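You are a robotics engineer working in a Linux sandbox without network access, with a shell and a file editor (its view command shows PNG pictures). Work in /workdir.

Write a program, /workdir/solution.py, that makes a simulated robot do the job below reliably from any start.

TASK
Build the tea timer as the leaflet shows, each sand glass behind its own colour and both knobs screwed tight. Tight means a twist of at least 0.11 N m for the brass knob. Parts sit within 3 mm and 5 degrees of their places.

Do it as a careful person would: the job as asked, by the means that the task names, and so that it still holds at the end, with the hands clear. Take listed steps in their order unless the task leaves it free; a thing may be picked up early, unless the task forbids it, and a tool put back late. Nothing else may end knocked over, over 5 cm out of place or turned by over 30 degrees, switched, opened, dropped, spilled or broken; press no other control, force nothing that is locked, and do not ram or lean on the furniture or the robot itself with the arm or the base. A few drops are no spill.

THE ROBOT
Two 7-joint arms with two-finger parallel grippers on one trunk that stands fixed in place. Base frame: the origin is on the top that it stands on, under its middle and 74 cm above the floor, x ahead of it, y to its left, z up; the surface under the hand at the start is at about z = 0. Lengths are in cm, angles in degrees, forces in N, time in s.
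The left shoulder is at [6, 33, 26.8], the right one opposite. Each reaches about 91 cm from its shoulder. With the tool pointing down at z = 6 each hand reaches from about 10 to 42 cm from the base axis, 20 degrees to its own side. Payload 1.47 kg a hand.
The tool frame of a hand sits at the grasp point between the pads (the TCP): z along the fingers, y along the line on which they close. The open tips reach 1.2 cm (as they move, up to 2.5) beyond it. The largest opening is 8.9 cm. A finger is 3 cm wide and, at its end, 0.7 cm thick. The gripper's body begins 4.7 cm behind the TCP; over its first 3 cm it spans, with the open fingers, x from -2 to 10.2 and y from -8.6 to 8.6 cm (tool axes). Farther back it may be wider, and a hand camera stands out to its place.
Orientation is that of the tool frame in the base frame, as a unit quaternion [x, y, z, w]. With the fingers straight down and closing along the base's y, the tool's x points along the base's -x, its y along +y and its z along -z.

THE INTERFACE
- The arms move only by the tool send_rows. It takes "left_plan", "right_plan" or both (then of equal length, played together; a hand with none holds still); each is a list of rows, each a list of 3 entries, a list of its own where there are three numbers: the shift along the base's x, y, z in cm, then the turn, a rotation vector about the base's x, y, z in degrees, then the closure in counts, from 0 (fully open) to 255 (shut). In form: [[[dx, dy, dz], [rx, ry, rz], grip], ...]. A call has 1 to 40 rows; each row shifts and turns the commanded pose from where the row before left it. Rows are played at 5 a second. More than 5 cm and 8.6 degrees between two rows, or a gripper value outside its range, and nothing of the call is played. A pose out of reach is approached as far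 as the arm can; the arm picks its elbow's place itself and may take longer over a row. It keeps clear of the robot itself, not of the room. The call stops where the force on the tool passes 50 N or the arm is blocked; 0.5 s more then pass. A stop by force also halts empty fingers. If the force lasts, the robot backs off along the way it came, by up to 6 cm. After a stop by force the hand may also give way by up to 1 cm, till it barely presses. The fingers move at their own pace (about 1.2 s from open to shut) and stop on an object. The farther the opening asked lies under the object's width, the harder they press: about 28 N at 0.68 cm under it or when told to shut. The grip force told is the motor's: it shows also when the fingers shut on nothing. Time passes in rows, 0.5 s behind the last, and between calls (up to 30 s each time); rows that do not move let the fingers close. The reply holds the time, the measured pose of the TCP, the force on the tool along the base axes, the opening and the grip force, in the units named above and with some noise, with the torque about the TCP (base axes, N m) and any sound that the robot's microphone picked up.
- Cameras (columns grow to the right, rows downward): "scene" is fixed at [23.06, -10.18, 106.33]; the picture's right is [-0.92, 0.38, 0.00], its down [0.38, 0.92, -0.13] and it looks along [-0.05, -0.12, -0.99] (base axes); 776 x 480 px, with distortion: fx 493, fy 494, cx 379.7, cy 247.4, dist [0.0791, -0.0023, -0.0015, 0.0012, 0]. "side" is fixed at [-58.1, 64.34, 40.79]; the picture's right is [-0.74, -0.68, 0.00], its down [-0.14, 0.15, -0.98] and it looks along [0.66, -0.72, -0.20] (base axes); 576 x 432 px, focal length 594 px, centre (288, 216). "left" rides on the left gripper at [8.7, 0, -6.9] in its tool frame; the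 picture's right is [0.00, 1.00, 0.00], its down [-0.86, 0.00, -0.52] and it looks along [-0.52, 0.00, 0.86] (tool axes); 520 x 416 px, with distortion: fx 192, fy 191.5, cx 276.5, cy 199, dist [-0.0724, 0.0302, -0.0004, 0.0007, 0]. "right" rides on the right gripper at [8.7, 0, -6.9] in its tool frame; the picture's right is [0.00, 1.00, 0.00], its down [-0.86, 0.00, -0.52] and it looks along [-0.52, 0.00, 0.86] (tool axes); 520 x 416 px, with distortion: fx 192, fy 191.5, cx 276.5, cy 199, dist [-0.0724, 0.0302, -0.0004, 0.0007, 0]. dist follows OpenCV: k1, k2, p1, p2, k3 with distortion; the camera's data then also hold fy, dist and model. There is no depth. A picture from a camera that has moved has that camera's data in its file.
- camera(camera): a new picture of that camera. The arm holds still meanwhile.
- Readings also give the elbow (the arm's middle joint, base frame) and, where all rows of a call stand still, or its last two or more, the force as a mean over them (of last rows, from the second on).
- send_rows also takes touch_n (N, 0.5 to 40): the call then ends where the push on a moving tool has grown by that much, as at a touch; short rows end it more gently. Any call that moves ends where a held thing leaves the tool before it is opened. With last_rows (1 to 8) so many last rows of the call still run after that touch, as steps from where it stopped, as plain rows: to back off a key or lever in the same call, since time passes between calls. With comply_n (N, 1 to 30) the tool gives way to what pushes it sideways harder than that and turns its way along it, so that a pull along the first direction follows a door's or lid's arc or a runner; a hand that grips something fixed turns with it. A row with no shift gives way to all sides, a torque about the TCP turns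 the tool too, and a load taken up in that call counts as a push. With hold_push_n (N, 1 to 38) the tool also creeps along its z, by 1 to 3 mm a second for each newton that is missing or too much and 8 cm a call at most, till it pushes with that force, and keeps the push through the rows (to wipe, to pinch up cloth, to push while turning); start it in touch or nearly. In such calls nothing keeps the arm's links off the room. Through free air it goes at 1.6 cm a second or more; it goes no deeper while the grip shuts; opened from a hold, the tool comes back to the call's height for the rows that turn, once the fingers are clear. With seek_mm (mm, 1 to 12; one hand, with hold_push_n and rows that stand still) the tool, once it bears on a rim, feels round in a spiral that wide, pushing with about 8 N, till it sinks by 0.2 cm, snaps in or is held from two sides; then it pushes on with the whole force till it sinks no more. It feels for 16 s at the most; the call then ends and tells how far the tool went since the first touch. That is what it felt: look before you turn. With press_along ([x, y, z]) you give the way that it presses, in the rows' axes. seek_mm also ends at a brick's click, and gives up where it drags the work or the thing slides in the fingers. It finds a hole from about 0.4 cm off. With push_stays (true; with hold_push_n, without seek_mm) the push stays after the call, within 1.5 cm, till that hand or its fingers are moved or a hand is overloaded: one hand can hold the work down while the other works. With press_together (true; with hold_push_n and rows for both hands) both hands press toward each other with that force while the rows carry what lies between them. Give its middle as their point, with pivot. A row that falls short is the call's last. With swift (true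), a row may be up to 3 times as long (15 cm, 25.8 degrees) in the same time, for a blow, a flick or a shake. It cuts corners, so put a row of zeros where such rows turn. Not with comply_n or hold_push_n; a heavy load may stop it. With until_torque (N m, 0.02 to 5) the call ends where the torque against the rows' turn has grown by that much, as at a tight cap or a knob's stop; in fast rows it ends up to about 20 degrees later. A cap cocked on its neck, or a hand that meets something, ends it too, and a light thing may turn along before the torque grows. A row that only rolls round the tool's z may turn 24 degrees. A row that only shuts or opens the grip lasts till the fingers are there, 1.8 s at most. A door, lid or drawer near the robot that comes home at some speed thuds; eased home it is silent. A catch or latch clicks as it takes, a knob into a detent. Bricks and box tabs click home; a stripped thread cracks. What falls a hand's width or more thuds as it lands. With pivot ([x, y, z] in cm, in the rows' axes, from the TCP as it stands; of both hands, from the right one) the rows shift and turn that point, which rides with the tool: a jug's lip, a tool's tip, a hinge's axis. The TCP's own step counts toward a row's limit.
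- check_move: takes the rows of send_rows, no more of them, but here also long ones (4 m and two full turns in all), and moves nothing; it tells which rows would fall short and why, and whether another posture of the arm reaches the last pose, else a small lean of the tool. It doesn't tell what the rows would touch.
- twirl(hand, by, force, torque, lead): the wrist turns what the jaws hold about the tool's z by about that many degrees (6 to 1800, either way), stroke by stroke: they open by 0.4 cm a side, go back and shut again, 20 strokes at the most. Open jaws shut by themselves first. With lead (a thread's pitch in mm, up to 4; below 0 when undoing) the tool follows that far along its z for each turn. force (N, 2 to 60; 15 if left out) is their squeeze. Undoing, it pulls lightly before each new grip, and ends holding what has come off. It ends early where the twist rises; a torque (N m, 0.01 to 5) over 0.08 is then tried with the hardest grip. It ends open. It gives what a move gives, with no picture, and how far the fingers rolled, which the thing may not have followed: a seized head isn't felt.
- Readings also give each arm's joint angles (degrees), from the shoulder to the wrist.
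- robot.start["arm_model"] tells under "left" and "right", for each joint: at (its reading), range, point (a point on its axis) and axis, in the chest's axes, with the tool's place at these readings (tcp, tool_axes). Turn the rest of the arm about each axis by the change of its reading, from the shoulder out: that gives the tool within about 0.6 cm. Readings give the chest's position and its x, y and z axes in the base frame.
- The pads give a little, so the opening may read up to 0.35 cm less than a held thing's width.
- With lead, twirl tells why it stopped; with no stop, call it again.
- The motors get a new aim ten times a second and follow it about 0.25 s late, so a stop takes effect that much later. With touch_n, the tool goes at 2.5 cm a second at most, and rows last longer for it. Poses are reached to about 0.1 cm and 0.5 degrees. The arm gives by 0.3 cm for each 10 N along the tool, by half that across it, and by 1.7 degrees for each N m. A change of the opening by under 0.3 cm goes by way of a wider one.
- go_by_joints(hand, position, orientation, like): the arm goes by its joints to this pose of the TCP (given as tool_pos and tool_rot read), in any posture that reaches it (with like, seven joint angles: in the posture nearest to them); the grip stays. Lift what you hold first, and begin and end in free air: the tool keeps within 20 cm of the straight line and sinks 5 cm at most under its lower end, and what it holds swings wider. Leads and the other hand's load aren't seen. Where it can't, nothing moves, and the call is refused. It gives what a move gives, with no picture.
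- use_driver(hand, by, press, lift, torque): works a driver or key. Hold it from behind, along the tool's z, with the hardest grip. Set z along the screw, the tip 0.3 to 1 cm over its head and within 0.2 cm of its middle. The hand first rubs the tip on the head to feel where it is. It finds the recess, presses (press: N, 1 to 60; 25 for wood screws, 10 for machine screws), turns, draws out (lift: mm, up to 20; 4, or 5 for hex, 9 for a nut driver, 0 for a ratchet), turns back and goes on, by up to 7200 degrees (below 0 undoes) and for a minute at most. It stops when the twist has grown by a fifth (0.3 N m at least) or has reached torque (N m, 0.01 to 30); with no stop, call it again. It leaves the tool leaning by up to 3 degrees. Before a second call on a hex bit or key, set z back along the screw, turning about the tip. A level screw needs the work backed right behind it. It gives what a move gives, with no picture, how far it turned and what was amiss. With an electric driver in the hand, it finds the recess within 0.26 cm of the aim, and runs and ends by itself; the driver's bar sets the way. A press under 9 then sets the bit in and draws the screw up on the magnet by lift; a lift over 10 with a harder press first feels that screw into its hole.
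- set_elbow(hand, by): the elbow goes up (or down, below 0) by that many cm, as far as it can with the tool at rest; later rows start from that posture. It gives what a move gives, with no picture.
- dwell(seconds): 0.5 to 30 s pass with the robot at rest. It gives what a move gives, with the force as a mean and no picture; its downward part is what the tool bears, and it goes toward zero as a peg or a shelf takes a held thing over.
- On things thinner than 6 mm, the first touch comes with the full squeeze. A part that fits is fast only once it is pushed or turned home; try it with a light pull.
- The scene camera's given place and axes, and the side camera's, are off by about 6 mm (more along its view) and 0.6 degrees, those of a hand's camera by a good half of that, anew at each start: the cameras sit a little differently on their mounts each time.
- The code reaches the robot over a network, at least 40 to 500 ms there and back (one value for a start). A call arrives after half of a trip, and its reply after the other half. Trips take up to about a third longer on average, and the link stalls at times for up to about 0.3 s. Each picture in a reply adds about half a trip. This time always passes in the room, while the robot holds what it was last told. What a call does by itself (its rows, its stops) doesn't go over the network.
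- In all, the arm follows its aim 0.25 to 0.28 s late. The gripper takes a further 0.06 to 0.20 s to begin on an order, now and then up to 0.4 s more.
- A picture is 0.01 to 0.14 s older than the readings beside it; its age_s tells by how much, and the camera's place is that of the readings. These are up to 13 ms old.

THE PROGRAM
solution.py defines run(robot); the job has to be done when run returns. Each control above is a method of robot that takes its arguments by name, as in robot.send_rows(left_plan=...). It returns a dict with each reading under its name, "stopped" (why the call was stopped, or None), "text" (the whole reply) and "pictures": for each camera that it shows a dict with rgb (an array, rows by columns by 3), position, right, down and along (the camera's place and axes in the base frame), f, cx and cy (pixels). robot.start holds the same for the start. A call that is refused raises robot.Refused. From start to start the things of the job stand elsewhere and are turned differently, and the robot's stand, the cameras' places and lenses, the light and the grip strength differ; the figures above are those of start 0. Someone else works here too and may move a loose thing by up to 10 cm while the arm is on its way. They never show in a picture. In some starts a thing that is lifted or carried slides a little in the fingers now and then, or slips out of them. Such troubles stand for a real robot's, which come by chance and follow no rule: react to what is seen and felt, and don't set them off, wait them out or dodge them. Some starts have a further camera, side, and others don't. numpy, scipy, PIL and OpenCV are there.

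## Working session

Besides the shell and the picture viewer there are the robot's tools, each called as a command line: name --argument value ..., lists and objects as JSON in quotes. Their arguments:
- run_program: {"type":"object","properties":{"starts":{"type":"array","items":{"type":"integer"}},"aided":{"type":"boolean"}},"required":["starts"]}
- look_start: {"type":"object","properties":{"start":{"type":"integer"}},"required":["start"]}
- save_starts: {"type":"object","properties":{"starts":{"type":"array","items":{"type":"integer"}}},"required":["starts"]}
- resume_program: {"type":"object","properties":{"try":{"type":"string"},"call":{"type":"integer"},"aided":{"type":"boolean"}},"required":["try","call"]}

Start 0 reads:
time_s: 0.0
left_tool_pos: [45.46, -8.61, 29.25]
left_tool_rot: [0.0, 1.0, 0.0, 0.0]
left_contact_force: [-0.2, 0.3, -0.5]
left_moment: [0.0, -0.03, 0.01]
left_finger_gap: 8.89
left_grip_force: 0.0
left_joint angles: [41.9, 19.4, 5.8, 81.4, -2.0, 79.3, -132.2]
left_elbow: [16.79, 22.89, 52.92]
right_tool_pos: [18.63, -70.99, 33.03]
right_tool_rot: [0.0, 1.0, 0.0, 0.0]
right_contact_force: [0.3, 0.0, -0.5]
right_moment: [-0.03, 0.01, 0.0]
right_finger_gap: 8.87
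right_grip_force: 0.1
right_joint angles: [-69.4, -15.3, -2.0, 116.0, -0.5, 79.3, 108.9]
right_elbow: [4.69, -30.57, 56.46]
chest position: [0.01, -0.0, 26.8]
chest axes: [[1.0, 0.0, 0.0], [0.0, 1.0, 0.0], [0.0, 0.0, 1.0]]
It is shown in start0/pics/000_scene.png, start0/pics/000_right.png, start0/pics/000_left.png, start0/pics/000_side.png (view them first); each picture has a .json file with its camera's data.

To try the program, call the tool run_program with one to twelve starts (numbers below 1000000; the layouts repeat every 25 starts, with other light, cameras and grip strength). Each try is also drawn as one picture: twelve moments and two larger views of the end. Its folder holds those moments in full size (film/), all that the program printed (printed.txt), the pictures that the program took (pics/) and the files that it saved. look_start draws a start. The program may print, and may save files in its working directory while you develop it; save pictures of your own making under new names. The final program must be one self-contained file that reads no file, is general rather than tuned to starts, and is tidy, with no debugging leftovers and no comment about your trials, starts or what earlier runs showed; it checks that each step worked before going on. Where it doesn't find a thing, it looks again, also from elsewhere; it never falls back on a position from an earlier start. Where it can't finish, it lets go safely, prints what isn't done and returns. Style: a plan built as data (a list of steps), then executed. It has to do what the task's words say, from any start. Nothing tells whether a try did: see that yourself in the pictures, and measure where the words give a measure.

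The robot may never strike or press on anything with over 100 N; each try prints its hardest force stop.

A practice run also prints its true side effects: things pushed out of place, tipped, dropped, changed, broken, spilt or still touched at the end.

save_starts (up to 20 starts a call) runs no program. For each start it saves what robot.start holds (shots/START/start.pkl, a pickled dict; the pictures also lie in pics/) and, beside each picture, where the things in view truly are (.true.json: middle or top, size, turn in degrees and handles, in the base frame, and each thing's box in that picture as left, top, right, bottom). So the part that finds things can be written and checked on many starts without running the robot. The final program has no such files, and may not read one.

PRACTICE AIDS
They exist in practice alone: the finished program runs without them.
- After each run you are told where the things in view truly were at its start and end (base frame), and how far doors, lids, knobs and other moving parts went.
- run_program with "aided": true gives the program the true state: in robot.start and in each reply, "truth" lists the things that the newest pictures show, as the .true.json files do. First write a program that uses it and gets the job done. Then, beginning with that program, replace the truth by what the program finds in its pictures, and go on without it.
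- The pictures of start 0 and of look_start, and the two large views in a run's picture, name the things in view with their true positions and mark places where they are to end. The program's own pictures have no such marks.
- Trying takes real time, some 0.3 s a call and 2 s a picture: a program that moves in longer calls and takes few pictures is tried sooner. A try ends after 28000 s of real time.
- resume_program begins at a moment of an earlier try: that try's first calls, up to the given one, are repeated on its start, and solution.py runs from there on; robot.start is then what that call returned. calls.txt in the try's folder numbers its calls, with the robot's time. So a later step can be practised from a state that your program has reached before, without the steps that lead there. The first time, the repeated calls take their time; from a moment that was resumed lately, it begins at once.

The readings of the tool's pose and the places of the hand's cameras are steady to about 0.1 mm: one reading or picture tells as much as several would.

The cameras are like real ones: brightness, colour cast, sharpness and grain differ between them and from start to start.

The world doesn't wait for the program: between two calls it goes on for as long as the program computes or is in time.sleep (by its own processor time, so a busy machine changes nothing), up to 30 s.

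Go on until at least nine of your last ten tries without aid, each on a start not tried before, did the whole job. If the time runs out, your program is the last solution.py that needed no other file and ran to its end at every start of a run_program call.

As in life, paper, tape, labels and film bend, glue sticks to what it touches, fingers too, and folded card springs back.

```bash
cd /workdir; ls -laR . | head -50; cat start0/pics/*.json; nproc; free -g
```

```text
.:
total 16
drwxr-xr-x  4 agent agent 4096 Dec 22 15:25 .
drwxr-xr-x 22 root  root  4096 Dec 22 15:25 ..
drwxr-xr-x  2 agent agent 4096 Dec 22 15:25 pics
drwxr-xr-x  3 agent agent 4096 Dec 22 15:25 start0

./pics:
total 8
drwxr-xr-x 2 agent agent 4096 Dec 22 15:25 .
drwxr-xr-x 4 agent agent 4096 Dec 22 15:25 ..

./start0:
total 12
drwxr-xr-x 3 agent agent 4096 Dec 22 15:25 .
drwxr-xr-x 4 agent agent 4096 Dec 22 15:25 ..
drwxr-xr-x 2 agent agent 4096 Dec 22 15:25 pics

./start0/pics:
total 1268
drwxr-xr-x 2 agent agent   4096 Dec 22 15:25 .
drwxr-xr-x 3 agent agent   4096 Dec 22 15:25 ..
-rw-r--r-- 1 agent agent    272 Jan  1  1970 000_left.json
-rw-r--r-- 1 agent agent 268209 Jan  1  1970 000_left.png
-rw-r--r-- 1 agent agent    268 Jan  1  1970 000_right.json
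-rw-r--r-- 1 agent agent 249896 Jan  1  1970 000_right.png
-rw-r--r-- 1 agent agent    275 Jan  1  1970 000_scene.json
-rw-r--r-- 1 agent agent 444849 Jan  1  1970 000_scene.png
-rw-r--r-- 1 agent agent    195 Jan  1  1970 000_side.json
-rw-r--r-- 1 agent agent 302397 Jan  1  1970 000_side.png
{"position": [36.84, -8.73, 36.25], "right": [-0.0009, 1.0, -0.0001], "down": [0.8552, 0.0008, 0.5181], "along": [0.5181, 0.0004, -0.8552], "f": 192.0, "cx": 276.5, "cy": 199.0, "fy": 191.5, "dist": [-0.0724, 0.0302, -0.0004, 0.0007, 0], "model": "radial", "age_s": 0.055}{"position": [9.87, -70.94, 39.98], "right": [-0.001, 1.0, 0.0001], "down": [0.8554, 0.0009, 0.518], "along": [0.518, 0.0006, -0.8554], "f": 192.0, "cx": 276.5, "cy": 199.0, "fy": 191.5, "dist": [-0.0724, 0.0302, -0.0004, 0.0007, 0], "model": "radial", "age_s": 0.041}{"position": [23.06, -10.18, 106.33], "right": [-0.9249, 0.3802, 0.0], "down": [0.3771, 0.9173, -0.1283], "along": [-0.0488, -0.1187, -0.9917], "f": 493.0, "cx": 379.7, "cy": 247.4, "fy": 494.0, "dist": [0.0791, -0.0023, -0.0015, 0.0012, 0], "model": "radial", "age_s": 0.09}{"position": [-58.1, 64.34, 40.79], "right": [-0.7365, -0.6764, 0.0], "down": [-0.1366, 0.1488, -0.9794], "along": [0.6625, -0.7213, -0.202], "f": 593.5, "cx": 288.0, "cy": 216.0, "age_s": 0.064}2
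               total        used        free      shared  buff/cache   available
Mem:               3           0           3           0           0           3
Swap:              0           0           0
```

View /workdir/start0/pics/000_scene.png

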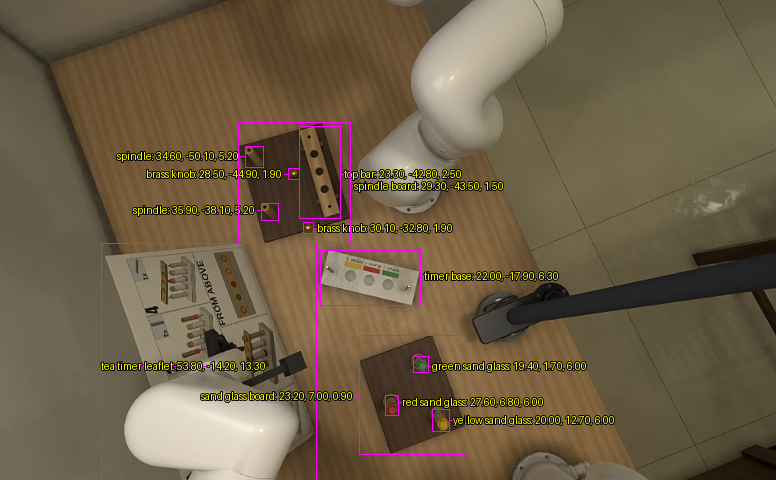

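View /workdir/start0/pics/000_right.png

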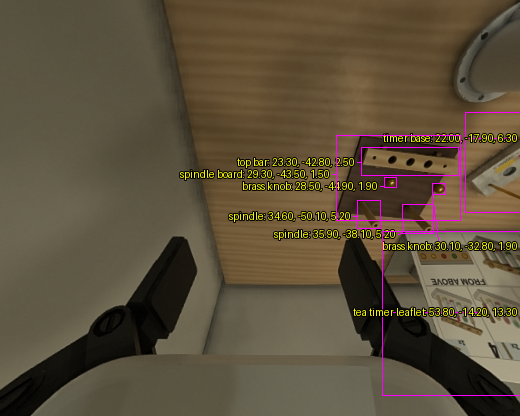

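View /workdir/start0/pics/000_left.png

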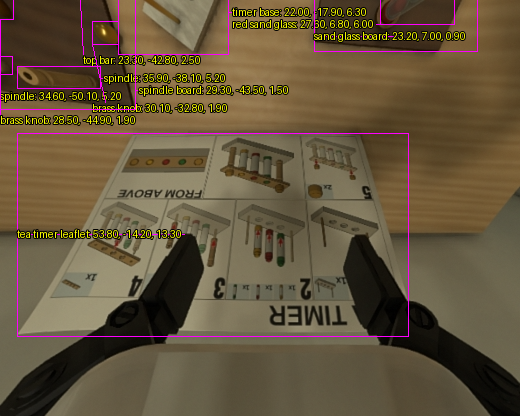

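View /workdir/start0/pics/000_side.png

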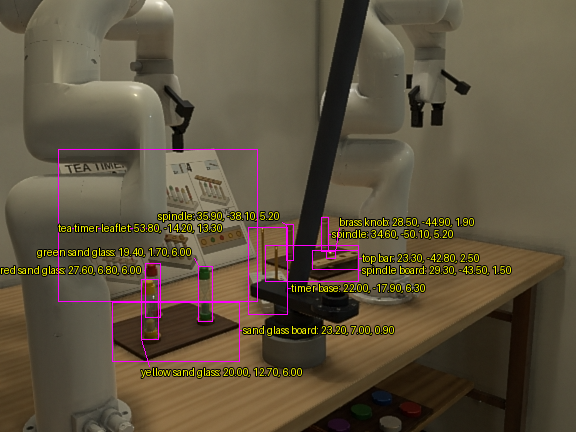

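save_starts --starts '[0,1,2,3,4,5,6,7,8,9,10,11,12,13,14,15,16,17,18,19]'

```text
shots/0: start.pkl, pics/000_scene.true.json, pics/000_right.true.json, pics/000_left.true.json, pics/000_side.true.json
shots/1: start.pkl, pics/000_scene.true.json, pics/000_right.true.json, pics/000_left.true.json, pics/000_side.true.json
shots/2: start.pkl, pics/000_scene.true.json, pics/000_right.true.json, pics/000_left.true.json, pics/000_side.true.json
shots/3: start.pkl, pics/000_scene.true.json, pics/000_right.true.json, pics/000_left.true.json, pics/000_side.true.json
shots/4: start.pkl, pics/000_scene.true.json, pics/000_right.true.json, pics/000_left.true.json, pics/000_side.true.json
shots/5: start.pkl, pics/000_scene.true.json, pics/000_right.true.json, pics/000_left.true.json, pics/000_side.true.json
shots/6: start.pkl, pics/000_scene.true.json, pics/000_right.true.json, pics/000_left.true.json, pics/000_side.true.json
shots/7: start.pkl, pics/000_scene.true.json, pics/000_right.true.json, pics/000_left.true.json, pics/000_side.true.json
shots/8: start.pkl, pics/000_scene.true.json, pics/000_right.true.json, pics/000_left.true.json, pics/000_side.true.json
shots/9: start.pkl, pics/000_scene.true.json, pics/000_right.true.json, pics/000_left.true.json, pics/000_side.true.json
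shots/10: start.pkl, pics/000_scene.true.json, pics/000_right.true.json, pics/000_left.true.json, pics/000_side.true.json
shots/11: start.pkl, pics/000_scene.true.json, pics/000_right.true.json, pics/000_left.true.json, pics/000_side.true.json
shots/12: start.pkl, pics/000_scene.true.json, pics/000_right.true.json, pics/000_left.true.json, pics/000_side.true.json
shots/13: start.pkl, pics/000_scene.true.json, pics/000_right.true.json, pics/000_left.true.json, pics/000_side.true.json
shots/14: start.pkl, pics/000_scene.true.json, pics/000_right.true.json, pics/000_left.true.json, pics/000_side.true.json
shots/15: start.pkl, pics/000_scene.true.json, pics/000_right.true.json, pics/000_left.true.json, pics/000_side.true.json
shots/16: start.pkl, pics/000_scene.true.json, pics/000_right.true.json, pics/000_left.true.json, pics/000_side.true.json
shots/17: start.pkl, pics/000_scene.true.json, pics/000_right.true.json, pics/000_left.true.json, pics/000_side.true.json
shots/18: start.pkl, pics/000_scene.true.json, pics/000_right.true.json, pics/000_left.true.json, pics/000_side.true.json
shots/19: start.pkl, pics/000_scene.true.json, pics/000_right.true.json, pics/000_left.true.json, pics/000_side.true.json
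```

```bash
cd /workdir; ls -R shots | head -40; cat shots/0/pics/*scene.true.json
```

```text
shots:
0
1
10
11
12
13
14
15
16
17
18
19
2
3
4
5
6
7
8
9

shots/0:
pics
start.pkl

shots/0/pics:
000_left.json
000_left.png
000_left.true.json
000_right.json
000_right.png
000_right.true.json
000_scene.json
000_scene.png
000_scene.true.json
000_side.json
000_side.png
000_side.true.json

{"time_s": 0.0, "things": [{"name": "timer base", "centre": [22.0, -17.9, 6.3], "size": [19.6, 7.2, 12.6], "yaw": -36.0, "tilt": 0, "foot_top_z": [0.0, 12.6], "box": [320, 250, 420, 305]}, {"name": "green sand glass", "centre": [19.4, 1.7, 6.0], "size": [2.1, 2.1, 10.2], "yaw": 177.0, "tilt": 0, "foot_top_z": [0.9, 11.2], "box": [413, 356, 428, 372]}, {"name": "red sand glass", "centre": [27.6, 6.8, 6.0], "size": [2.1, 2.1, 10.2], "yaw": 177.0, "tilt": 0, "foot_top_z": [0.9, 11.2], "box": [385, 395, 398, 415]}, {"name": "yellow sand glass", "centre": [20.0, 12.7, 6.0], "size": [2.1, 2.1, 10.2], "yaw": 177.0, "tilt": 0, "foot_top_z": [0.9, 11.2], "box": [432, 409, 449, 431]}, {"name": "top bar", "centre": [23.3, -42.8, 2.5], "size": [19.6, 3.4, 0.8], "yaw": -96.0, "tilt": 0, "foot_top_z": [2.1, 2.9], "box": [299, 126, 340, 218]}, {"name": "spindle", "centre": [35.9, -38.1, 5.2], "size": [1.7, 1.6, 8.6], "yaw": 174.0, "tilt": 0, "foot_top_z": [0.9, 9.6], "box": [261, 203, 278, 220]}, {"name": "spindle", "centre": [34.6, -50.1, 5.2], "size": [1.7, 1.6, 8.6], "yaw": 174.0, "tilt": 0, "foot_top_z": [0.9, 9.6], "box": [245, 146, 263, 167]}, {"name": "brass knob", "centre": [30.1, -32.8, 1.9], "size": [2.1, 2.1, 1.9], "yaw": -131.0, "tilt": 0, "foot_top_z": [0.9, 2.8], "box": [303, 222, 313, 233]}, {"name": "brass knob", "centre": [28.5, -44.9, 1.9], "size": [2.1, 2.1, 1.9], "yaw": 156.0, "tilt": 0,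 "foot_top_z": [0.9, 2.8], "box": [288, 168, 299, 179]}, {"name": "tea timer leaflet", "centre": [53.8, -14.2, 13.3], "size": [42.0, 19.3, 26.5], "yaw": -90.0, "tilt": 0, "foot_top_z": [0.0, 26.5], "box": [101, 243, 316, 490]}, {"name": "sand glass board", "centre": [23.2, 7.0, 0.9], "size": [19.0, 16.0, 1.7], "yaw": -93.0, "tilt": 0, "foot_top_z": [0.0, 1.7], "box": [359, 335, 465, 454]}, {"name": "spindle board", "centre": [29.3, -43.5, 1.5], "size": [22.0, 19.0, 3.0], "yaw": -96.0, "tilt": 0, "foot_top_z": [0.0, 3.0], "box": [238, 122, 350, 243]}]}
```

save_starts --starts '[20,21,22,23,24,25,26,27,28,29]'

```text
shots/20: start.pkl, pics/000_scene.true.json, pics/000_right.true.json, pics/000_left.true.json, pics/000_side.true.json
shots/21: start.pkl, pics/000_scene.true.json, pics/000_right.true.json, pics/000_left.true.json, pics/000_side.true.json
shots/22: start.pkl, pics/000_scene.true.json, pics/000_right.true.json, pics/000_left.true.json, pics/000_side.true.json
shots/23: start.pkl, pics/000_scene.true.json, pics/000_right.true.json, pics/000_left.true.json, pics/000_side.true.json
shots/24: start.pkl, pics/000_scene.true.json, pics/000_right.true.json, pics/000_left.true.json, pics/000_side.true.json
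shots/25: start.pkl, pics/000_scene.true.json, pics/000_right.true.json, pics/000_left.true.json, pics/000_side.true.json
shots/26: start.pkl, pics/000_scene.true.json, pics/000_right.true.json, pics/000_left.true.json, pics/000_side.true.json
shots/27: start.pkl, pics/000_scene.true.json, pics/000_right.true.json, pics/000_left.true.json, pics/000_side.true.json
shots/28: start.pkl, pics/000_scene.true.json, pics/000_right.true.json, pics/000_left.true.json, pics/000_side.true.json
shots/29: start.pkl, pics/000_scene.true.json, pics/000_right.true.json, pics/000_left.true.json, pics/000_side.true.json
```

```bash
cd /workdir; cat > show.py <<'E'
import json,pickle,sys
for s in range(30):
    d=json.load(open(f'shots/{s}/pics/000_scene.true.json'))
    p=pickle.load(open(f'shots/{s}/start.pkl','rb'))
    print(s, list(p['pictures']), p['left_tool_pos'],p['right_tool_pos'],p['pictures']['scene']['position'],p['chest position'])
    for t in d['things']:
        print('    ',t['name'],t['centre'],t['size'],t['yaw'],t['tilt'],t['foot_top_z'], {k:v for k,v in t.items() if k not in ('name','centre','size','yaw','tilt','foot_top_z','box')})
E
python3 show.py | head -120; python3 -c "
import pickle
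p=pickle.load(open('shots/0/start.pkl','rb'))
for k,v in p.items():
    if k!='pictures': print(k,v)
print({k:v for k,v in p['pictures']['left'].items() if k!='rgb'})
"
```

```text
0 ['scene', 'right', 'left', 'side'] [45.46, -8.61, 29.25] [18.63, -70.99, 33.03] [ 23.06 -10.18 106.33] [0.01, -0.0, 26.8]
     timer base [22.0, -17.9, 6.3] [19.6, 7.2, 12.6] -36.0 0 [0.0, 12.6] {}
     green sand glass [19.4, 1.7, 6.0] [2.1, 2.1, 10.2] 177.0 0 [0.9, 11.2] {}
     red sand glass [27.6, 6.8, 6.0] [2.1, 2.1, 10.2] 177.0 0 [0.9, 11.2] {}
     yellow sand glass [20.0, 12.7, 6.0] [2.1, 2.1, 10.2] 177.0 0 [0.9, 11.2] {}
     top bar [23.3, -42.8, 2.5] [19.6, 3.4, 0.8] -96.0 0 [2.1, 2.9] {}
     spindle [35.9, -38.1, 5.2] [1.7, 1.6, 8.6] 174.0 0 [0.9, 9.6] {}
     spindle [34.6, -50.1, 5.2] [1.7, 1.6, 8.6] 174.0 0 [0.9, 9.6] {}
     brass knob [30.1, -32.8, 1.9] [2.1, 2.1, 1.9] -131.0 0 [0.9, 2.8] {}
     brass knob [28.5, -44.9, 1.9] [2.1, 2.1, 1.9] 156.0 0 [0.9, 2.8] {}
     tea timer leaflet [53.8, -14.2, 13.3] [42.0, 19.3, 26.5] -90.0 0 [0.0, 26.5] {}
     sand glass board [23.2, 7.0, 0.9] [19.0, 16.0, 1.7] -93.0 0 [0.0, 1.7] {}
     spindle board [29.3, -43.5, 1.5] [22.0, 19.0, 3.0] -96.0 0 [0.0, 3.0] {}
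1 ['scene', 'right', 'left', 'side'] [46.06, -4.48, 22.49] [6.84, -73.04, 30.56] [ 44.68 -57.24 103.86] [0.01, 0.01, 26.81]
     timer base [22.5, -18.1, 6.3] [19.6, 7.2, 12.6] -37.0 0 [0.0, 12.6] {}
     green sand glass [20.7, 2.6, 6.0] [2.1, 2.1, 10.2] 175.0 0 [0.9, 11.2] {}
     red sand glass [29.2, 7.4, 6.0] [2.1, 2.1, 10.2] 175.0 0 [0.9, 11.2] {}
     yellow sand glass [21.7, 13.5, 6.0] [2.1, 2.1, 10.2] 175.0 0 [0.9, 11.2] {}
     top bar [22.3, -44.9, 2.5] [19.6, 3.4, 0.8] -82.0 0 [2.1, 2.9] {}
     spindle [33.4, -37.3, 5.2] [1.7, 1.6, 8.6] -172.0 0 [0.9, 9.6] {}
     spindle [35.0, -49.2, 5.2] [1.7, 1.6, 8.6] -172.0 0 [0.9, 9.6] {}
     brass knob [26.9, -37.6, 1.9] [2.1, 2.1, 1.9] 104.0 0 [0.9, 2.8] {}
     brass knob [28.8, -52.9, 1.9] [2.1, 2.1, 1.9] 51.0 0 [0.9, 2.8] {}
     tea timer leaflet [53.5, -18.7, 13.3] [42.0, 19.3, 26.5] -86.0 0 [0.0, 26.5] {}
     sand glass board [24.7, 7.8, 0.9] [19.0, 16.0, 1.7] -95.0 0 [0.0, 1.7] {}
2 ['scene', 'right', 'left', 'side'] [6.86, 73.05, 27.13] [46.26, 1.06, 35.04] [-10.3    2.5   77.99] [0.01, -0.01, 26.78]
     timer base [20.3, 21.7, 6.3] [19.6, 7.2, 12.6] 82.0 0 [0.0, 12.6] {}
     green sand glass [11.4, 44.2, 6.0] [2.1, 2.1, 10.2] 176.0 0 [0.9, 11.2] {}
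     red sand glass [19.8, 49.1, 6.0] [2.1, 2.1, 10.2] 176.0 0 [0.9, 11.2] {}
     yellow sand glass [12.2, 55.1, 6.0] [2.1, 2.1, 10.2] 176.0 0 [0.9, 11.2] {}
     top bar [10.0, -1.5, 2.5] [19.6, 3.4, 0.8] -90.0 0 [2.1, 2.9] {}
     spindle [22.0, 4.5, 5.2] [1.7, 1.6, 8.6] 180.0 0 [0.9, 9.6] {}
     spindle [22.0, -7.5, 5.2] [1.7, 1.6, 8.6] 180.0 0 [0.9, 9.6] {}
     brass knob [16.5, 2.0, 1.9] [2.1, 2.1, 1.9] 180.0 0 [0.9, 2.8] {}
     brass knob [14.3, -15.1, 1.0] [2.1, 2.1, 1.9] -159.0 0 [0.0, 1.9] {}
     sand glass board [15.3, 49.4, 0.9] [19.0, 16.0, 1.7] -94.0 0 [0.0, 1.7] {}
     tea timer leaflet [38.9, 27.9, 13.3] [42.0, 19.3, 26.5] -90.0 0 [0.0, 26.5] {}
3 ['scene', 'right', 'left', 'side'] [46.28, -0.88, 26.11] [35.03, -53.65, 34.25] [ -1.23  -8.31 103.23] [0.01, 0.01, 26.8]
     timer base [18.1, -12.8, 6.3] [19.6, 7.2, 12.6] 91.0 0 [0.0, 12.6] {}
     green sand glass [28.3, 8.5, 6.0] [2.1, 2.1, 10.2] 177.0 0 [0.9, 11.2] {}
     red sand glass [36.5, 13.6, 6.0] [2.1, 2.1, 10.2] 177.0 0 [0.9, 11.2] {}
     yellow sand glass [28.7, 19.5, 6.0] [2.1, 2.1, 10.2] 177.0 0 [0.9, 11.2] {}
     top bar [23.6, -38.7, 2.5] [19.6, 3.4, 0.8] -91.0 0 [2.1, 2.9] {}
     spindle [35.7, -32.8, 5.2] [1.7, 1.6, 8.6] 179.0 0 [0.9, 9.6] {}
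     spindle [35.5, -44.8, 5.2] [1.7, 1.6, 8.6] 179.0 0 [0.9, 9.6] {}
     brass knob [36.8, -16.4, 1.0] [2.1, 2.1, 1.9] 137.0 0 [0.0, 1.9] {}
     brass knob [30.0, -42.3, 1.9] [2.1, 2.1, 1.9] 179.0 0 [0.9, 2.8] {}
     tea timer leaflet [52.7, -22.1, 13.3] [42.0, 19.3, 26.5] -97.0 0 [0.0, 26.5] {}
     sand glass board [32.0, 13.8, 0.9] [19.0, 16.0, 1.7] -93.0 0 [0.0, 1.7] {}
     spindle board [29.6, -38.8, 1.5] [22.0, 19.0, 3.0] -91.0 0 [0.0, 3.0] {}
4 ['scene', 'right', 'left', 'side'] [46.13, -3.71, 25.26] [6.81, -73.05, 24.67] [ 47.21 -57.05  97.57] [0.01, -0.0, 26.79]
     timer base [23.0, -23.9, 6.3] [19.6, 7.2, 12.6] 179.0 0 [0.0, 12.6] {}
     green sand glass [17.8, -9.6, 6.0] [2.1, 2.1, 10.2] -158.0 0 [0.9, 11.2] {}
     red sand glass [23.1, -1.5, 6.0] [2.1, 2.1, 10.2] -158.0 0 [0.9, 11.2] {}
     yellow sand glass [13.6, 0.5, 6.0] [2.1, 2.1, 10.2] -158.0 0 [0.9, 11.2] {}
     top bar [18.8, -41.9, 2.5] [19.6, 3.4, 0.8] -89.0 0 [2.1, 2.9] {}
     spindle [30.7, -35.7, 5.2] [1.7, 1.6, 8.6] -179.0 0 [0.9, 9.6] {}
     spindle [30.8, -47.7, 5.2] [1.7, 1.6, 8.6] -179.0 0 [0.9, 9.6] {}
     brass knob [25.2, -38.3, 1.9] [2.1, 2.1, 1.9] -179.0 0 [0.9, 2.8] {}
     brass knob [29.9, -62.0, 1.0] [2.1, 2.1, 1.9] -170.0 0 [0.0, 1.9] {}
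     tea timer leaflet [49.7, -32.5, 13.3] [42.0, 19.3, 26.5] -84.0 0 [0.0, 26.5] {}
     sand glass board [18.9, -3.2, 0.9] [19.0, 16.0, 1.7] -68.0 0 [0.0, 1.7] {}
     spindle board [24.8, -41.8, 1.5] [22.0, 19.0, 3.0] -89.0 0 [0.0, 3.0] {}
5 ['scene', 'right', 'left', 'side'] [38.96, -3.73, 27.83] [6.83, -73.04, 25.85] [-10.32  -3.04  78.18] [0.0, 0.01, 26.8]
     timer base [22.8, -22.3, 6.3] [19.6, 7.2, 12.6] 115.0 0 [0.0, 12.6] {}
     green sand glass [15.4, -2.2, 6.0] [2.1, 2.1, 10.2] -176.0 0 [0.9, 11.2] {}
     red sand glass [23.0, 3.9, 6.0] [2.1, 2.1, 10.2] -176.0 0 [0.9, 11.2] {}
     yellow sand glass [14.6, 8.8, 6.0] [2.1, 2.1, 10.2] -176.0 0 [0.9, 11.2] {}
     top bar [16.7, -48.9, 2.5] [19.6, 3.4, 0.8] -105.0 0 [2.1, 2.9] {}
     spindle [29.9, -46.3, 5.2] [1.7, 1.6, 8.6] 165.0 0 [0.9, 9.6] {}
     spindle [26.7, -57.8, 5.2] [1.7, 1.6, 8.6] 165.0 0 [0.9, 9.6] {}
     brass knob [24.9, -43.7, 1.9] [2.1, 2.1, 1.9] 144.0 0 [0.9, 2.8] {}
     brass knob [20.5, -56.9, 1.9] [2.1, 2.1, 1.9] -82.0 0 [0.9, 2.8] {}
     tea timer leaflet [51.2, -19.0, 13.3] [42.0, 19.3, 26.5] -87.0 0 [0.0, 26.5] {}
     sand glass board [18.5, 3.6, 0.9] [19.0, 16.0, 1.7] -86.0 0 [0.0, 1.7] {}
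     spindle board [22.5, -50.5, 1.5] [22.0, 19.0, 3.0] -105.0 0 [0.0, 3.0] {}
6 ['scene', 'right', 'left', 'side'] [46.24, -2.38, 34.18] [6.81, -73.03, 26.72] [ 35.31 -61.14 102.14] [0.01, 0.01, 26.81]
     timer base [25.8, -17.8, 6.3] [19.6, 7.2, 12.6] -50.0 0 [0.0, 12.6] {}
     green sand glass [24.4, 0.5, 6.0] [2.1, 2.1, 10.2] -174.0 0 [0.9, 11.2] {}
     red sand glass [31.9, 6.8, 6.0] [2.1, 2.1, 10.2] -174.0 0 [0.9, 11.2] {}
     yellow sand glass [23.3, 11.5, 6.0] [2.1, 2.1, 10.2] -174.0 0 [0.9, 11.2] {}
     top bar [18.7, -41.5, 2.5] [19.6, 3.4, 0.8] -94.0 0 [2.1, 2.9] {}
     spindle [31.1, -36.4, 5.2] [1.7, 1.6, 8.6] 176.0 0 [0.9, 9.6] {}
     spindle [30.3, -48.3, 5.2] [1.7, 1.6, 8.6] 176.0 0 [0.9, 9.6] {}
     brass knob [26.4, -39.5, 1.9] [2.1, 2.1, 1.9] 144.0 0 [0.9, 2.8] {}
     brass knob [26.5, -44.4, 1.9] [2.1, 2.1, 1.9] 84.0 0 [0.9, 2.8] {}
     tea timer leaflet [50.0, -13.1, 13.3] [42.0, 19.3, 26.5] -93.0 0 [0.0, 26.5] {}
     sand glass board [27.4, 6.4, 0.9] [19.0, 16.0, 1.7] -84.0 0 [0.0, 1.7] {}
     spindle board [24.7, -41.9, 1.5] [22.0, 19.0, 3.0] -94.0 0 [0.0, 3.0] {}
7 ['scene', 'right', 'left', 'side'] [38.81, 5.28, 33.35] [36.09, -28.94, 34.6] [ 27.39  -2.07 101.65] [-0.0, -0.0, 26.79]
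     timer base [20.8, 7.3, 6.3] [19.6, 7.2, 12.6] -166.0 0 [0.0, 12.6] {}
     green sand glass [20.1, 23.1, 6.0] [2.1, 2.1, 10.2] 165.0 0 [0.9, 11.2] {}
     red sand glass [29.3, 26.4, 6.0] [2.1, 2.1, 10.2] 165.0 0 [0.9, 11.2] {}
     yellow sand glass [22.9, 33.7, 6.0] [2.1, 2.1, 10.2] 165.0 0 [0.9, 11.2] {}
     top bar [22.2, -24.4, 2.5] [19.6, 3.4, 0.8] -101.0 0 [2.1, 2.9] {}
     spindle [35.2, -20.8, 5.2] [1.7, 1.6, 8.6] 169.0 0 [0.9, 9.6] {}
     spindle [32.9, -32.6, 5.2] [1.7, 1.6, 8.6] 169.0 0 [0.9, 9.6] {}
     brass knob [30.4, -20.4, 1.9] [2.1, 2.1, 1.9] -141.0 0 [0.9, 2.8] {}
     brass knob [30.2, -26.8, 1.9] [2.1, 2.1, 1.9] -111.0 0 [0.9, 2.8] {}
     tea timer leaflet [54.4, 5.9, 13.3] [42.0, 19.3, 26.5] -95.0 0 [0.0, 26.5] {}
     spindle board [28.1, -25.5, 1.5] [22.0, 19.0, 3.0] -101.0 0 [0.0, 3.0] {}
     sand glass board [24.9, 27.5, 0.9] [19.0, 16.0, 1.7] -105.0 0 [0.0, 1.7] {}
8 ['scene', 'right', 'left', 'side'] [46.25, -1.89, 31.71] [6.83, -73.02, 34.77] [  3.38 -43.46 108.64] [0.0, -0.01, 26.81]
     timer base [21.3, -18.1, 6.3] [19.6, 7.2, 12.6] 152.0 0 [0.0, 12.6] {}
     green sand glass [22.7, 0.4, 6.0] [2.1, 2.1, 10.2] 179.0 0 [0.9, 11.2] {}
     red sand glass [30.8, 5.9, 6.0] [2.1, 2.1, 10.2] 179.0 0 [0.9, 11.2] {}
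     yellow sand glass [22.8, 11.4, 6.0] [2.1, 2.1, 10.2] 179.0 0 [0.9, 11.2] {}
     top bar [22.0, -46.8, 2.5] [19.6, 3.4, 0.8] -81.0 0 [2.1, 2.9] {}
     spindle [33.0, -39.0, 5.2] [1.7, 1.6, 8.6] -171.0 0 [0.9, 9.6] {}
     spindle [34.8, -50.9, 5.2] [1.7, 1.6, 8.6] -171.0 0 [0.9, 9.6] {}
     brass knob [25.3, -36.3, 1.9] [2.1, 2.1, 1.9] -134.0 0 [0.9, 2.8] {}
     brass knob [29.0, -49.3, 1.9] [2.1, 2.1, 1.9] -171.0 0 [0.9, 2.8] {}
     tea timer leaflet [54.8, -26.5, 13.3] [42.0, 19.3, 26.5] -87.0 0 [0.0, 26.5] {}
     sand glass board [26.3, 5.9, 0.9] [19.0, 16.0, 1.7] -91.0 0 [0.0, 1.7] {}
9 ['scene', 'right', 'left', 'side'] [45.86, -6.21, 22.49] [18.63, -71.01, 27.25] [ 28.02  -2.89 101.87] [-0.01, -0.0, 26.8]
     timer base [27.9, -21.5, 6.3] [19.6, 7.2, 12.6] 157.0 0 [0.0, 12.6] {}
     green sand glass [23.9, 0.0, 6.0] [2.1, 2.1, 10.2] -179.0 0 [0.9, 11.2] {}
     red sand glass [31.8, 5.6, 6.0] [2.1, 2.1, 10.2] -179.0 0 [0.9, 11.2] {}
     yellow sand glass [23.8, 11.0, 6.0] [2.1, 2.1, 10.2] -179.0 0 [0.9, 11.2] {}
     top bar [21.3, -42.9, 2.5] [19.6, 3.4, 0.8] -89.0 0 [2.1, 2.9] {}
stopped None
text time_s: 0.0
left_tool_pos: [45.46, -8.61, 29.25]
left_tool_rot: [0.0, 1.0, 0.0, 0.0]
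left_contact_force: [-0.2, 0.3, -0.5]
left_moment: [0.0, -0.03, 0.01]
left_finger_gap: 8.89
left_grip_force: 0.0
left_joint angles: [41.9, 19.4, 5.8, 81.4, -2.0, 79.3, -132.2]
left_elbow: [16.79, 22.89, 52.92]
right_tool_pos: [18.63, -70.99, 33.03]
right_tool_rot: [0.0, 1.0, 0.0, 0.0]
right_contact_force: [0.3, 0.0, -0.5]
right_moment: [-0.03, 0.01, 0.0]
right_finger_gap: 8.87
right_grip_force: 0.1
right_joint angles: [-69.4, -15.3, -2.0, 116.0, -0.5, 79.3, 108.9]
right_elbow: [4.69, -30.57, 56.46]
chest position: [0.01, -0.0, 26.8]
chest axes: [[1.0, 0.0, 0.0], [0.0, 1.0, 0.0], [0.0, 0.0, 1.0]]
time_s 0.0
left_tool_pos [45.46, -8.61, 29.25]
left_tool_rot [0.0, 1.0, 0.0, 0.0]
left_contact_force [-0.2, 0.3, -0.5]
left_moment [0.0, -0.03, 0.01]
left_finger_gap 8.89
left_grip_force 0.0
left_joint angles [41.9, 19.4, 5.8, 81.4, -2.0, 79.3, -132.2]
left_elbow [16.79, 22.89, 52.92]
right_tool_pos [18.63, -70.99, 33.03]
right_tool_rot [0.0, 1.0, 0.0, 0.0]
right_contact_force [0.3, 0.0, -0.5]
right_moment [-0.03, 0.01, 0.0]
right_finger_gap 8.87
right_grip_force 0.1
right_joint angles [-69.4, -15.3, -2.0, 116.0, -0.5, 79.3, 108.9]
right_elbow [4.69, -30.57, 56.46]
chest position [0.01, -0.0, 26.8]
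chest axes [[1.0, 0.0, 0.0], [0.0, 1.0, 0.0], [0.0, 0.0, 1.0]]
arm_model {'left': {'at': [41.91, 19.43, 5.8, 81.39, -1.97, 79.26, -132.25], 'range': [[-175.0, 175.0], [-116.0, 118.0], [-175.0, 175.0], [-3.0, 181.0], [-175.0, 175.0], [-95.0, 178.0], [-175.0, 175.0]], 'point': [[6.0, 33.0, 0.0], [6.0, 33.0, 0.0], [13.25, 26.49, 27.63], [16.56, 22.8, 25.9], [40.36, -3.0, 27.13], [40.36, -3.0, 27.13], [45.47, -8.62, 17.43]], 'axis': [[0.0, 0.0, -1.0], [0.668, 0.7442, 0.0], [-0.2476, 0.2222, -0.943], [0.7355, 0.6767, -0.0336], [-0.6606, 0.7273, 0.1861], [0.7402, 0.6723, 0.0001], [-0.0001, 0.0001, 1.0]], 'slides': [False, False, False, False, False, False, False], 'tcp': [45.47, -8.62, 2.45], 'tool_axes': [[-1.0, 0.0, -0.0001], [0.0, 1.0, -0.0001], [0.0001, -0.0001, -1.0]]}, 'right': {'at': [-69.35, -15.27, -1.95, 115.96, -0.52, 79.29, 108.86], 'range': [[-175.0, 175.0], [-116.0, 118.0], [-175.0, 175.0], [-3.0, 181.0], [-175.0, 175.0], [-95.0, 178.0], [-175.0, 175.0]], 'point': [[6.0, -33.0, 0.0], [6.0, -33.0, 0.0], [3.28, -25.78, 28.27], [4.9, -30.58, 29.65], [16.17, -63.81, 30.9], [16.17, -63.81, 30.9], [18.63, -71.01, 21.2]], 'axis': [[0.0, 0.0, 1.0], [0.9358, 0.3526, 0.0], [-0.0928, 0.2464, 0.9647], [0.9468, 0.3216, 0.009], [0.3176, -0.9299, -0.1858], [0.9463, 0.3232, 0.0], [0.0, -0.0001, -1.0]], 'slides': [False, False, False, False, False, False, False], 'tcp': [18.63, -71.01, 6.22], 'tool_axes': [[-1.0, 0.0, 0.0], [0.0, 1.0, -0.0001], [0.0, -0.0001, -1.0]]}}
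{'position': array([36.84, -8.73, 36.25]), 'right': array([-9.e-04,  1.e+00, -1.e-04]), 'down': array([8.552e-01, 8.000e-04, 5.181e-01]), 'along': array([ 5.181e-01,  4.000e-04, -8.552e-01]), 'f': 192.0, 'cx': 276.5, 'cy': 199.0, 'fy': 191.5, 'dist': array([-0.0724,  0.0302, -0.0004,  0.0007,  0.    ]), 'model': 'radial', 'age_s': 0.055}Traceback (most recent call last):
  File "/workdir/show.py", line 7, in <module>
    print('    ',t['name'],t['centre'],t['size'],t['yaw'],t['tilt'],t['foot_top_z'], {k:v for k,v in t.items() if k not in ('name','centre','size','yaw','tilt','foot_top_z','box')})
    ~~~~~^^^^^^^^^^^^^^^^^^^^^^^^^^^^^^^^^^^^^^^^^^^^^^^^^^^^^^^^^^^^^^^^^^^^^^^^^^^^^^^^^^^^^^^^^^^^^^^^^^^^^^^^^^^^^^^^^^^^^^^^^^^^^^^^^^^^^^^^^^^^^^^^^^^^^^^^^^^^^^^^^^^^^^^^^^^^
BrokenPipeError: [Errno 32] Broken pipe
```

```bash
cd /workdir; cat > show2.py <<'E'
import json,pickle,sys,glob
import numpy as np
for s in range(30):
    T=[]
    for f in glob.glob(f'shots/{s}/pics/*.true.json'):
        for t in json.load(open(f))['things']:
            if not any(u['name']==t['name'] and u['centre']==t['centre'] for u in T): T.append(t)
    p=pickle.load(open(f'shots/{s}/start.pkl','rb'))
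    g=lambda n:[(t['centre'][0],t['centre'][1],int(t['yaw'])) for t in T if t['name']==n]
    print(s,len(p['pictures']),'base',g('timer base'),'gb',g('sand glass board'),'sb',g('spindle board'),'bar',g('top bar'),'kn',[(t['centre'],t['tilt']) for t in T if t['name']=='brass knob'],'lf',g('tea timer leaflet'), set(t['name'] for t in T)-{'timer base','sand glass board','spindle board','top bar','brass knob','tea timer leaflet','spindle','green sand glass','red sand glass','yellow sand glass'})
    json.dump(T,open(f'shots/{s}/all.json','w'))
E
python3 show2.py
python3 - <<'E'
import cv2,numpy as np
for k in range(5):
    ims=[cv2.imread(f'/workdir/shots/{s}/pics/000_scene.png') for s in range(6*k,6*k+6)]
    print([i.shape for i in ims])
    ims=[cv2.resize(i,(776,480)) for i in ims]
    cv2.imwrite(f'/workdir/pics/m{k}.png',np.vstack([np.hstack(ims[0:2]),np.hstack(ims[2:4]),np.hstack(ims[4:6])]))
E
```

```text
0 4 base [(22.0, -17.9, -36)] gb [(23.2, 7.0, -93)] sb [(29.3, -43.5, -96)] bar [(23.3, -42.8, -96)] kn [([30.1, -32.8, 1.9], 0), ([28.5, -44.9, 1.9], 0)] lf [(53.8, -14.2, -90)] set()
1 4 base [(22.5, -18.1, -37)] gb [(24.7, 7.8, -95)] sb [] bar [(22.3, -44.9, -82)] kn [([26.9, -37.6, 1.9], 0), ([28.8, -52.9, 1.9], 0)] lf [(53.5, -18.7, -86)] set()
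2 4 base [(20.3, 21.7, 82)] gb [(15.3, 49.4, -94)] sb [] bar [(10.0, -1.5, -90)] kn [([16.5, 2.0, 1.9], 0), ([14.3, -15.1, 1.0], 0)] lf [(38.9, 27.9, -90)] set()
3 4 base [(18.1, -12.8, 91)] gb [(32.0, 13.8, -93)] sb [(29.6, -38.8, -91)] bar [(23.6, -38.7, -91)] kn [([36.8, -16.4, 1.0], 0), ([30.0, -42.3, 1.9], 0)] lf [(52.7, -22.1, -97)] set()
4 4 base [(23.0, -23.9, 179)] gb [(18.9, -3.2, -68)] sb [(24.8, -41.8, -89)] bar [(18.8, -41.9, -89)] kn [([25.2, -38.3, 1.9], 0), ([29.9, -62.0, 1.0], 0)] lf [(49.7, -32.5, -84)] set()
5 4 base [(22.8, -22.3, 115)] gb [(18.5, 3.6, -86)] sb [(22.5, -50.5, -105)] bar [(16.7, -48.9, -105)] kn [([24.9, -43.7, 1.9], 0), ([20.5, -56.9, 1.9], 0)] lf [(51.2, -19.0, -87)] set()
6 4 base [(25.8, -17.8, -50)] gb [(27.4, 6.4, -84)] sb [(24.7, -41.9, -94)] bar [(18.7, -41.5, -94)] kn [([26.4, -39.5, 1.9], 0), ([26.5, -44.4, 1.9], 0)] lf [(50.0, -13.1, -93)] set()
7 4 base [(20.8, 7.3, -166)] gb [(24.9, 27.5, -105)] sb [(28.1, -25.5, -101)] bar [(22.2, -24.4, -101)] kn [([30.4, -20.4, 1.9], 0), ([30.2, -26.8, 1.9], 0)] lf [(54.4, 5.9, -95)] set()
8 4 base [(21.3, -18.1, 152)] gb [(26.3, 5.9, -91)] sb [] bar [(22.0, -46.8, -81)] kn [([25.3, -36.3, 1.9], 0), ([29.0, -49.3, 1.9], 0)] lf [(54.8, -26.5, -87)] set()
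9 4 base [(27.9, -21.5, 157)] gb [(27.4, 5.6, -89)] sb [(27.3, -42.8, -89)] bar [(21.3, -42.9, -89)] kn [([27.8, -36.3, 1.9], 0), ([29.3, -45.9, 1.9], 0)] lf [(53.4, -24.8, -95)] set()
10 4 base [(18.5, -18.0, -140)] gb [(24.8, 5.9, -70)] sb [] bar [(18.6, -39.6, -90)] kn [([25.1, -36.2, 1.9], 0), ([28.7, -53.5, 1.0], 0)] lf [(51.8, -25.8, -99)] set()
11 4 base [(21.1, 1.7, 88)] gb [(24.0, 23.6, -93)] sb [(25.4, -24.0, -92)] bar [(19.4, -23.8, -92)] kn [([26.7, -22.6, 1.9], 0), ([26.7, -27.4, 1.9], 0)] lf [(52.5, -3.1, -77)] set()
12 4 base [(19.4, -1.4, -75)] gb [(30.5, 24.8, -84)] sb [(32.0, -26.9, -75)] bar [(26.2, -28.5, -75)] kn [([31.6, -23.4, 1.9], 0), ([34.1, -28.8, 1.9], 0)] lf [(60.6, -9.7, -90)] set()
13 4 base [(17.3, -13.2, 89)] gb [(20.8, 11.1, -82)] sb [] bar [(18.0, -38.7, -94)] kn [([23.6, -37.3, 1.9], 0), ([24.1, -45.6, 1.9], 0)] lf [(49.5, -23.6, -90)] set()
14 4 base [(17.6, -19.6, 169)] gb [(25.8, 7.4, -72)] sb [(27.0, -45.0, -95)] bar [(21.0, -44.5, -95)] kn [([29.2, -34.8, 1.9], 0), ([28.6, -45.2, 1.9], 0)] lf [(52.3, -14.6, -100)] set()
15 4 base [(20.7, -15.8, 149)] gb [(24.6, 6.0, -88)] sb [(25.8, -44.8, -59)] bar [(20.6, -47.9, -59)] kn [([27.1, -27.1, 1.0], 0), ([28.0, -47.6, 1.9], 0)] lf [(53.2, -6.1, -96)] set()
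16 4 base [(21.3, -17.0, 162)] gb [(23.1, 7.5, -85)] sb [] bar [(20.0, -41.6, -108)] kn [([21.6, -26.9, 1.0], 0), ([25.1, -47.0, 1.9], 0)] lf [(51.6, -25.0, -85)] set()
17 4 base [(29.2, -20.3, 152)] gb [(23.7, 8.2, -120)] sb [] bar [(21.6, -44.3, -86)] kn [([27.9, -40.4, 1.9], 0), ([26.8, -53.4, 1.9], 0)] lf [(54.5, -19.9, -86)] set()
18 4 base [(21.2, 1.9, -103)] gb [(24.6, 26.0, -118)] sb [(25.6, -23.9, -90)] bar [(19.6, -24.0, -90)] kn [([26.8, -15.0, 1.9], 0), ([26.1, -27.4, 1.9], 0)] lf [(49.6, -5.5, -93)] set()
19 4 base [(20.0, 4.0, -149)] gb [(25.0, 27.4, -96)] sb [(27.1, -23.0, -107)] bar [(21.3, -21.2, -107)] kn [([29.1, -18.4, 1.9], 0), ([29.0, -24.4, 1.9], 0)] lf [(54.8, -3.3, -93)] set()
20 4 base [(22.9, -13.0, -65)] gb [(30.2, 11.1, -104)] sb [(31.0, -36.5, -90)] bar [(25.0, -36.5, -90)] kn [([32.4, -35.0, 1.9], 0), ([34.4, -48.7, 1.0], 0)] lf [(52.4, -21.7, -90)] set()
21 4 base [(23.4, -19.7, -14)] gb [(26.9, 8.0, -100)] sb [] bar [(22.3, -47.0, -78)] kn [([25.9, -41.2, 1.9], 0), ([29.4, -49.1, 1.9], 0)] lf [(55.1, -25.8, -94)] set()
22 4 base [(19.3, 2.7, 70)] gb [(25.8, 27.6, -75)] sb [(29.1, -25.2, -86)] bar [(23.2, -25.6, -86)] kn [([29.4, -21.6, 1.9], 0), ([31.8, -32.1, 1.9], 0)] lf [(53.1, -9.0, -95)] set()
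23 4 base [(21.1, -17.6, -47)] gb [(23.9, 8.4, -90)] sb [] bar [(20.2, -40.4, -90)] kn [([26.7, -36.9, 1.9], 0), ([26.2, -53.4, 1.0], 0)] lf [(50.7, -17.5, -100)] set()
24 4 base [(19.8, -3.6, -91)] gb [(31.3, 19.5, -109)] sb [(31.0, -26.5, -90)] bar [(25.0, -26.5, -90)] kn [([29.6, -21.2, 1.9], 0), ([30.2, -42.3, 1.0], 0)] lf [(55.2, 9.1, -84)] set()
25 4 base [(22.0, -17.9, -36)] gb [(23.2, 7.0, -93)] sb [(29.3, -43.5, -96)] bar [(23.3, -42.8, -96)] kn [([30.1, -32.8, 1.9], 0), ([28.5, -44.9, 1.9], 0)] lf [(53.8, -14.2, -90)] set()
26 4 base [(22.5, -18.1, -37)] gb [(24.7, 7.7, -95)] sb [(28.3, -44.1, -82)] bar [(22.3, -44.9, -82)] kn [([26.9, -37.6, 1.9], 0), ([28.7, -52.9, 1.9], 0)] lf [(53.5, -18.8, -86)] set()
27 4 base [(20.3, 21.7, 82)] gb [(15.3, 49.4, -94)] sb [(16.0, -1.5, -90)] bar [(10.0, -1.5, -90)] kn [([16.5, 2.0, 1.9], 0), ([14.3, -15.1, 1.0], 0)] lf [(38.9, 27.9, -90)] set()
28 4 base [(18.1, -12.8, 91)] gb [(32.0, 13.8, -93)] sb [(29.6, -38.8, -91)] bar [(23.6, -38.7, -91)] kn [([36.8, -16.4, 1.0], 0), ([30.0, -42.3, 1.9], 0)] lf [(52.7, -22.1, -97)] set()
29 4 base [(23.0, -23.9, 179)] gb [(18.9, -3.2, -68)] sb [] bar [(18.8, -41.9, -89)] kn [([25.3, -38.3, 1.9], 0), ([29.9, -61.9, 1.0], 0)] lf [(49.8, -32.4, -84)] set()
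[(480, 776, 3), (480, 776, 3), (480, 776, 3), (480, 776, 3), (480, 776, 3), (480, 776, 3)]
[(480, 776, 3), (480, 776, 3), (480, 776, 3), (480, 776, 3), (480, 776, 3), (480, 776, 3)]
[(480, 776, 3), (480, 776, 3), (480, 776, 3), (480, 776, 3), (480, 776, 3), (480, 776, 3)]
[(480, 776, 3), (480, 776, 3), (480, 776, 3), (480, 776, 3), (480, 776, 3), (480, 776, 3)]
[(480, 776, 3), (480, 776, 3), (480, 776, 3), (480, 776, 3), (480, 776, 3), (480, 776, 3)]
```

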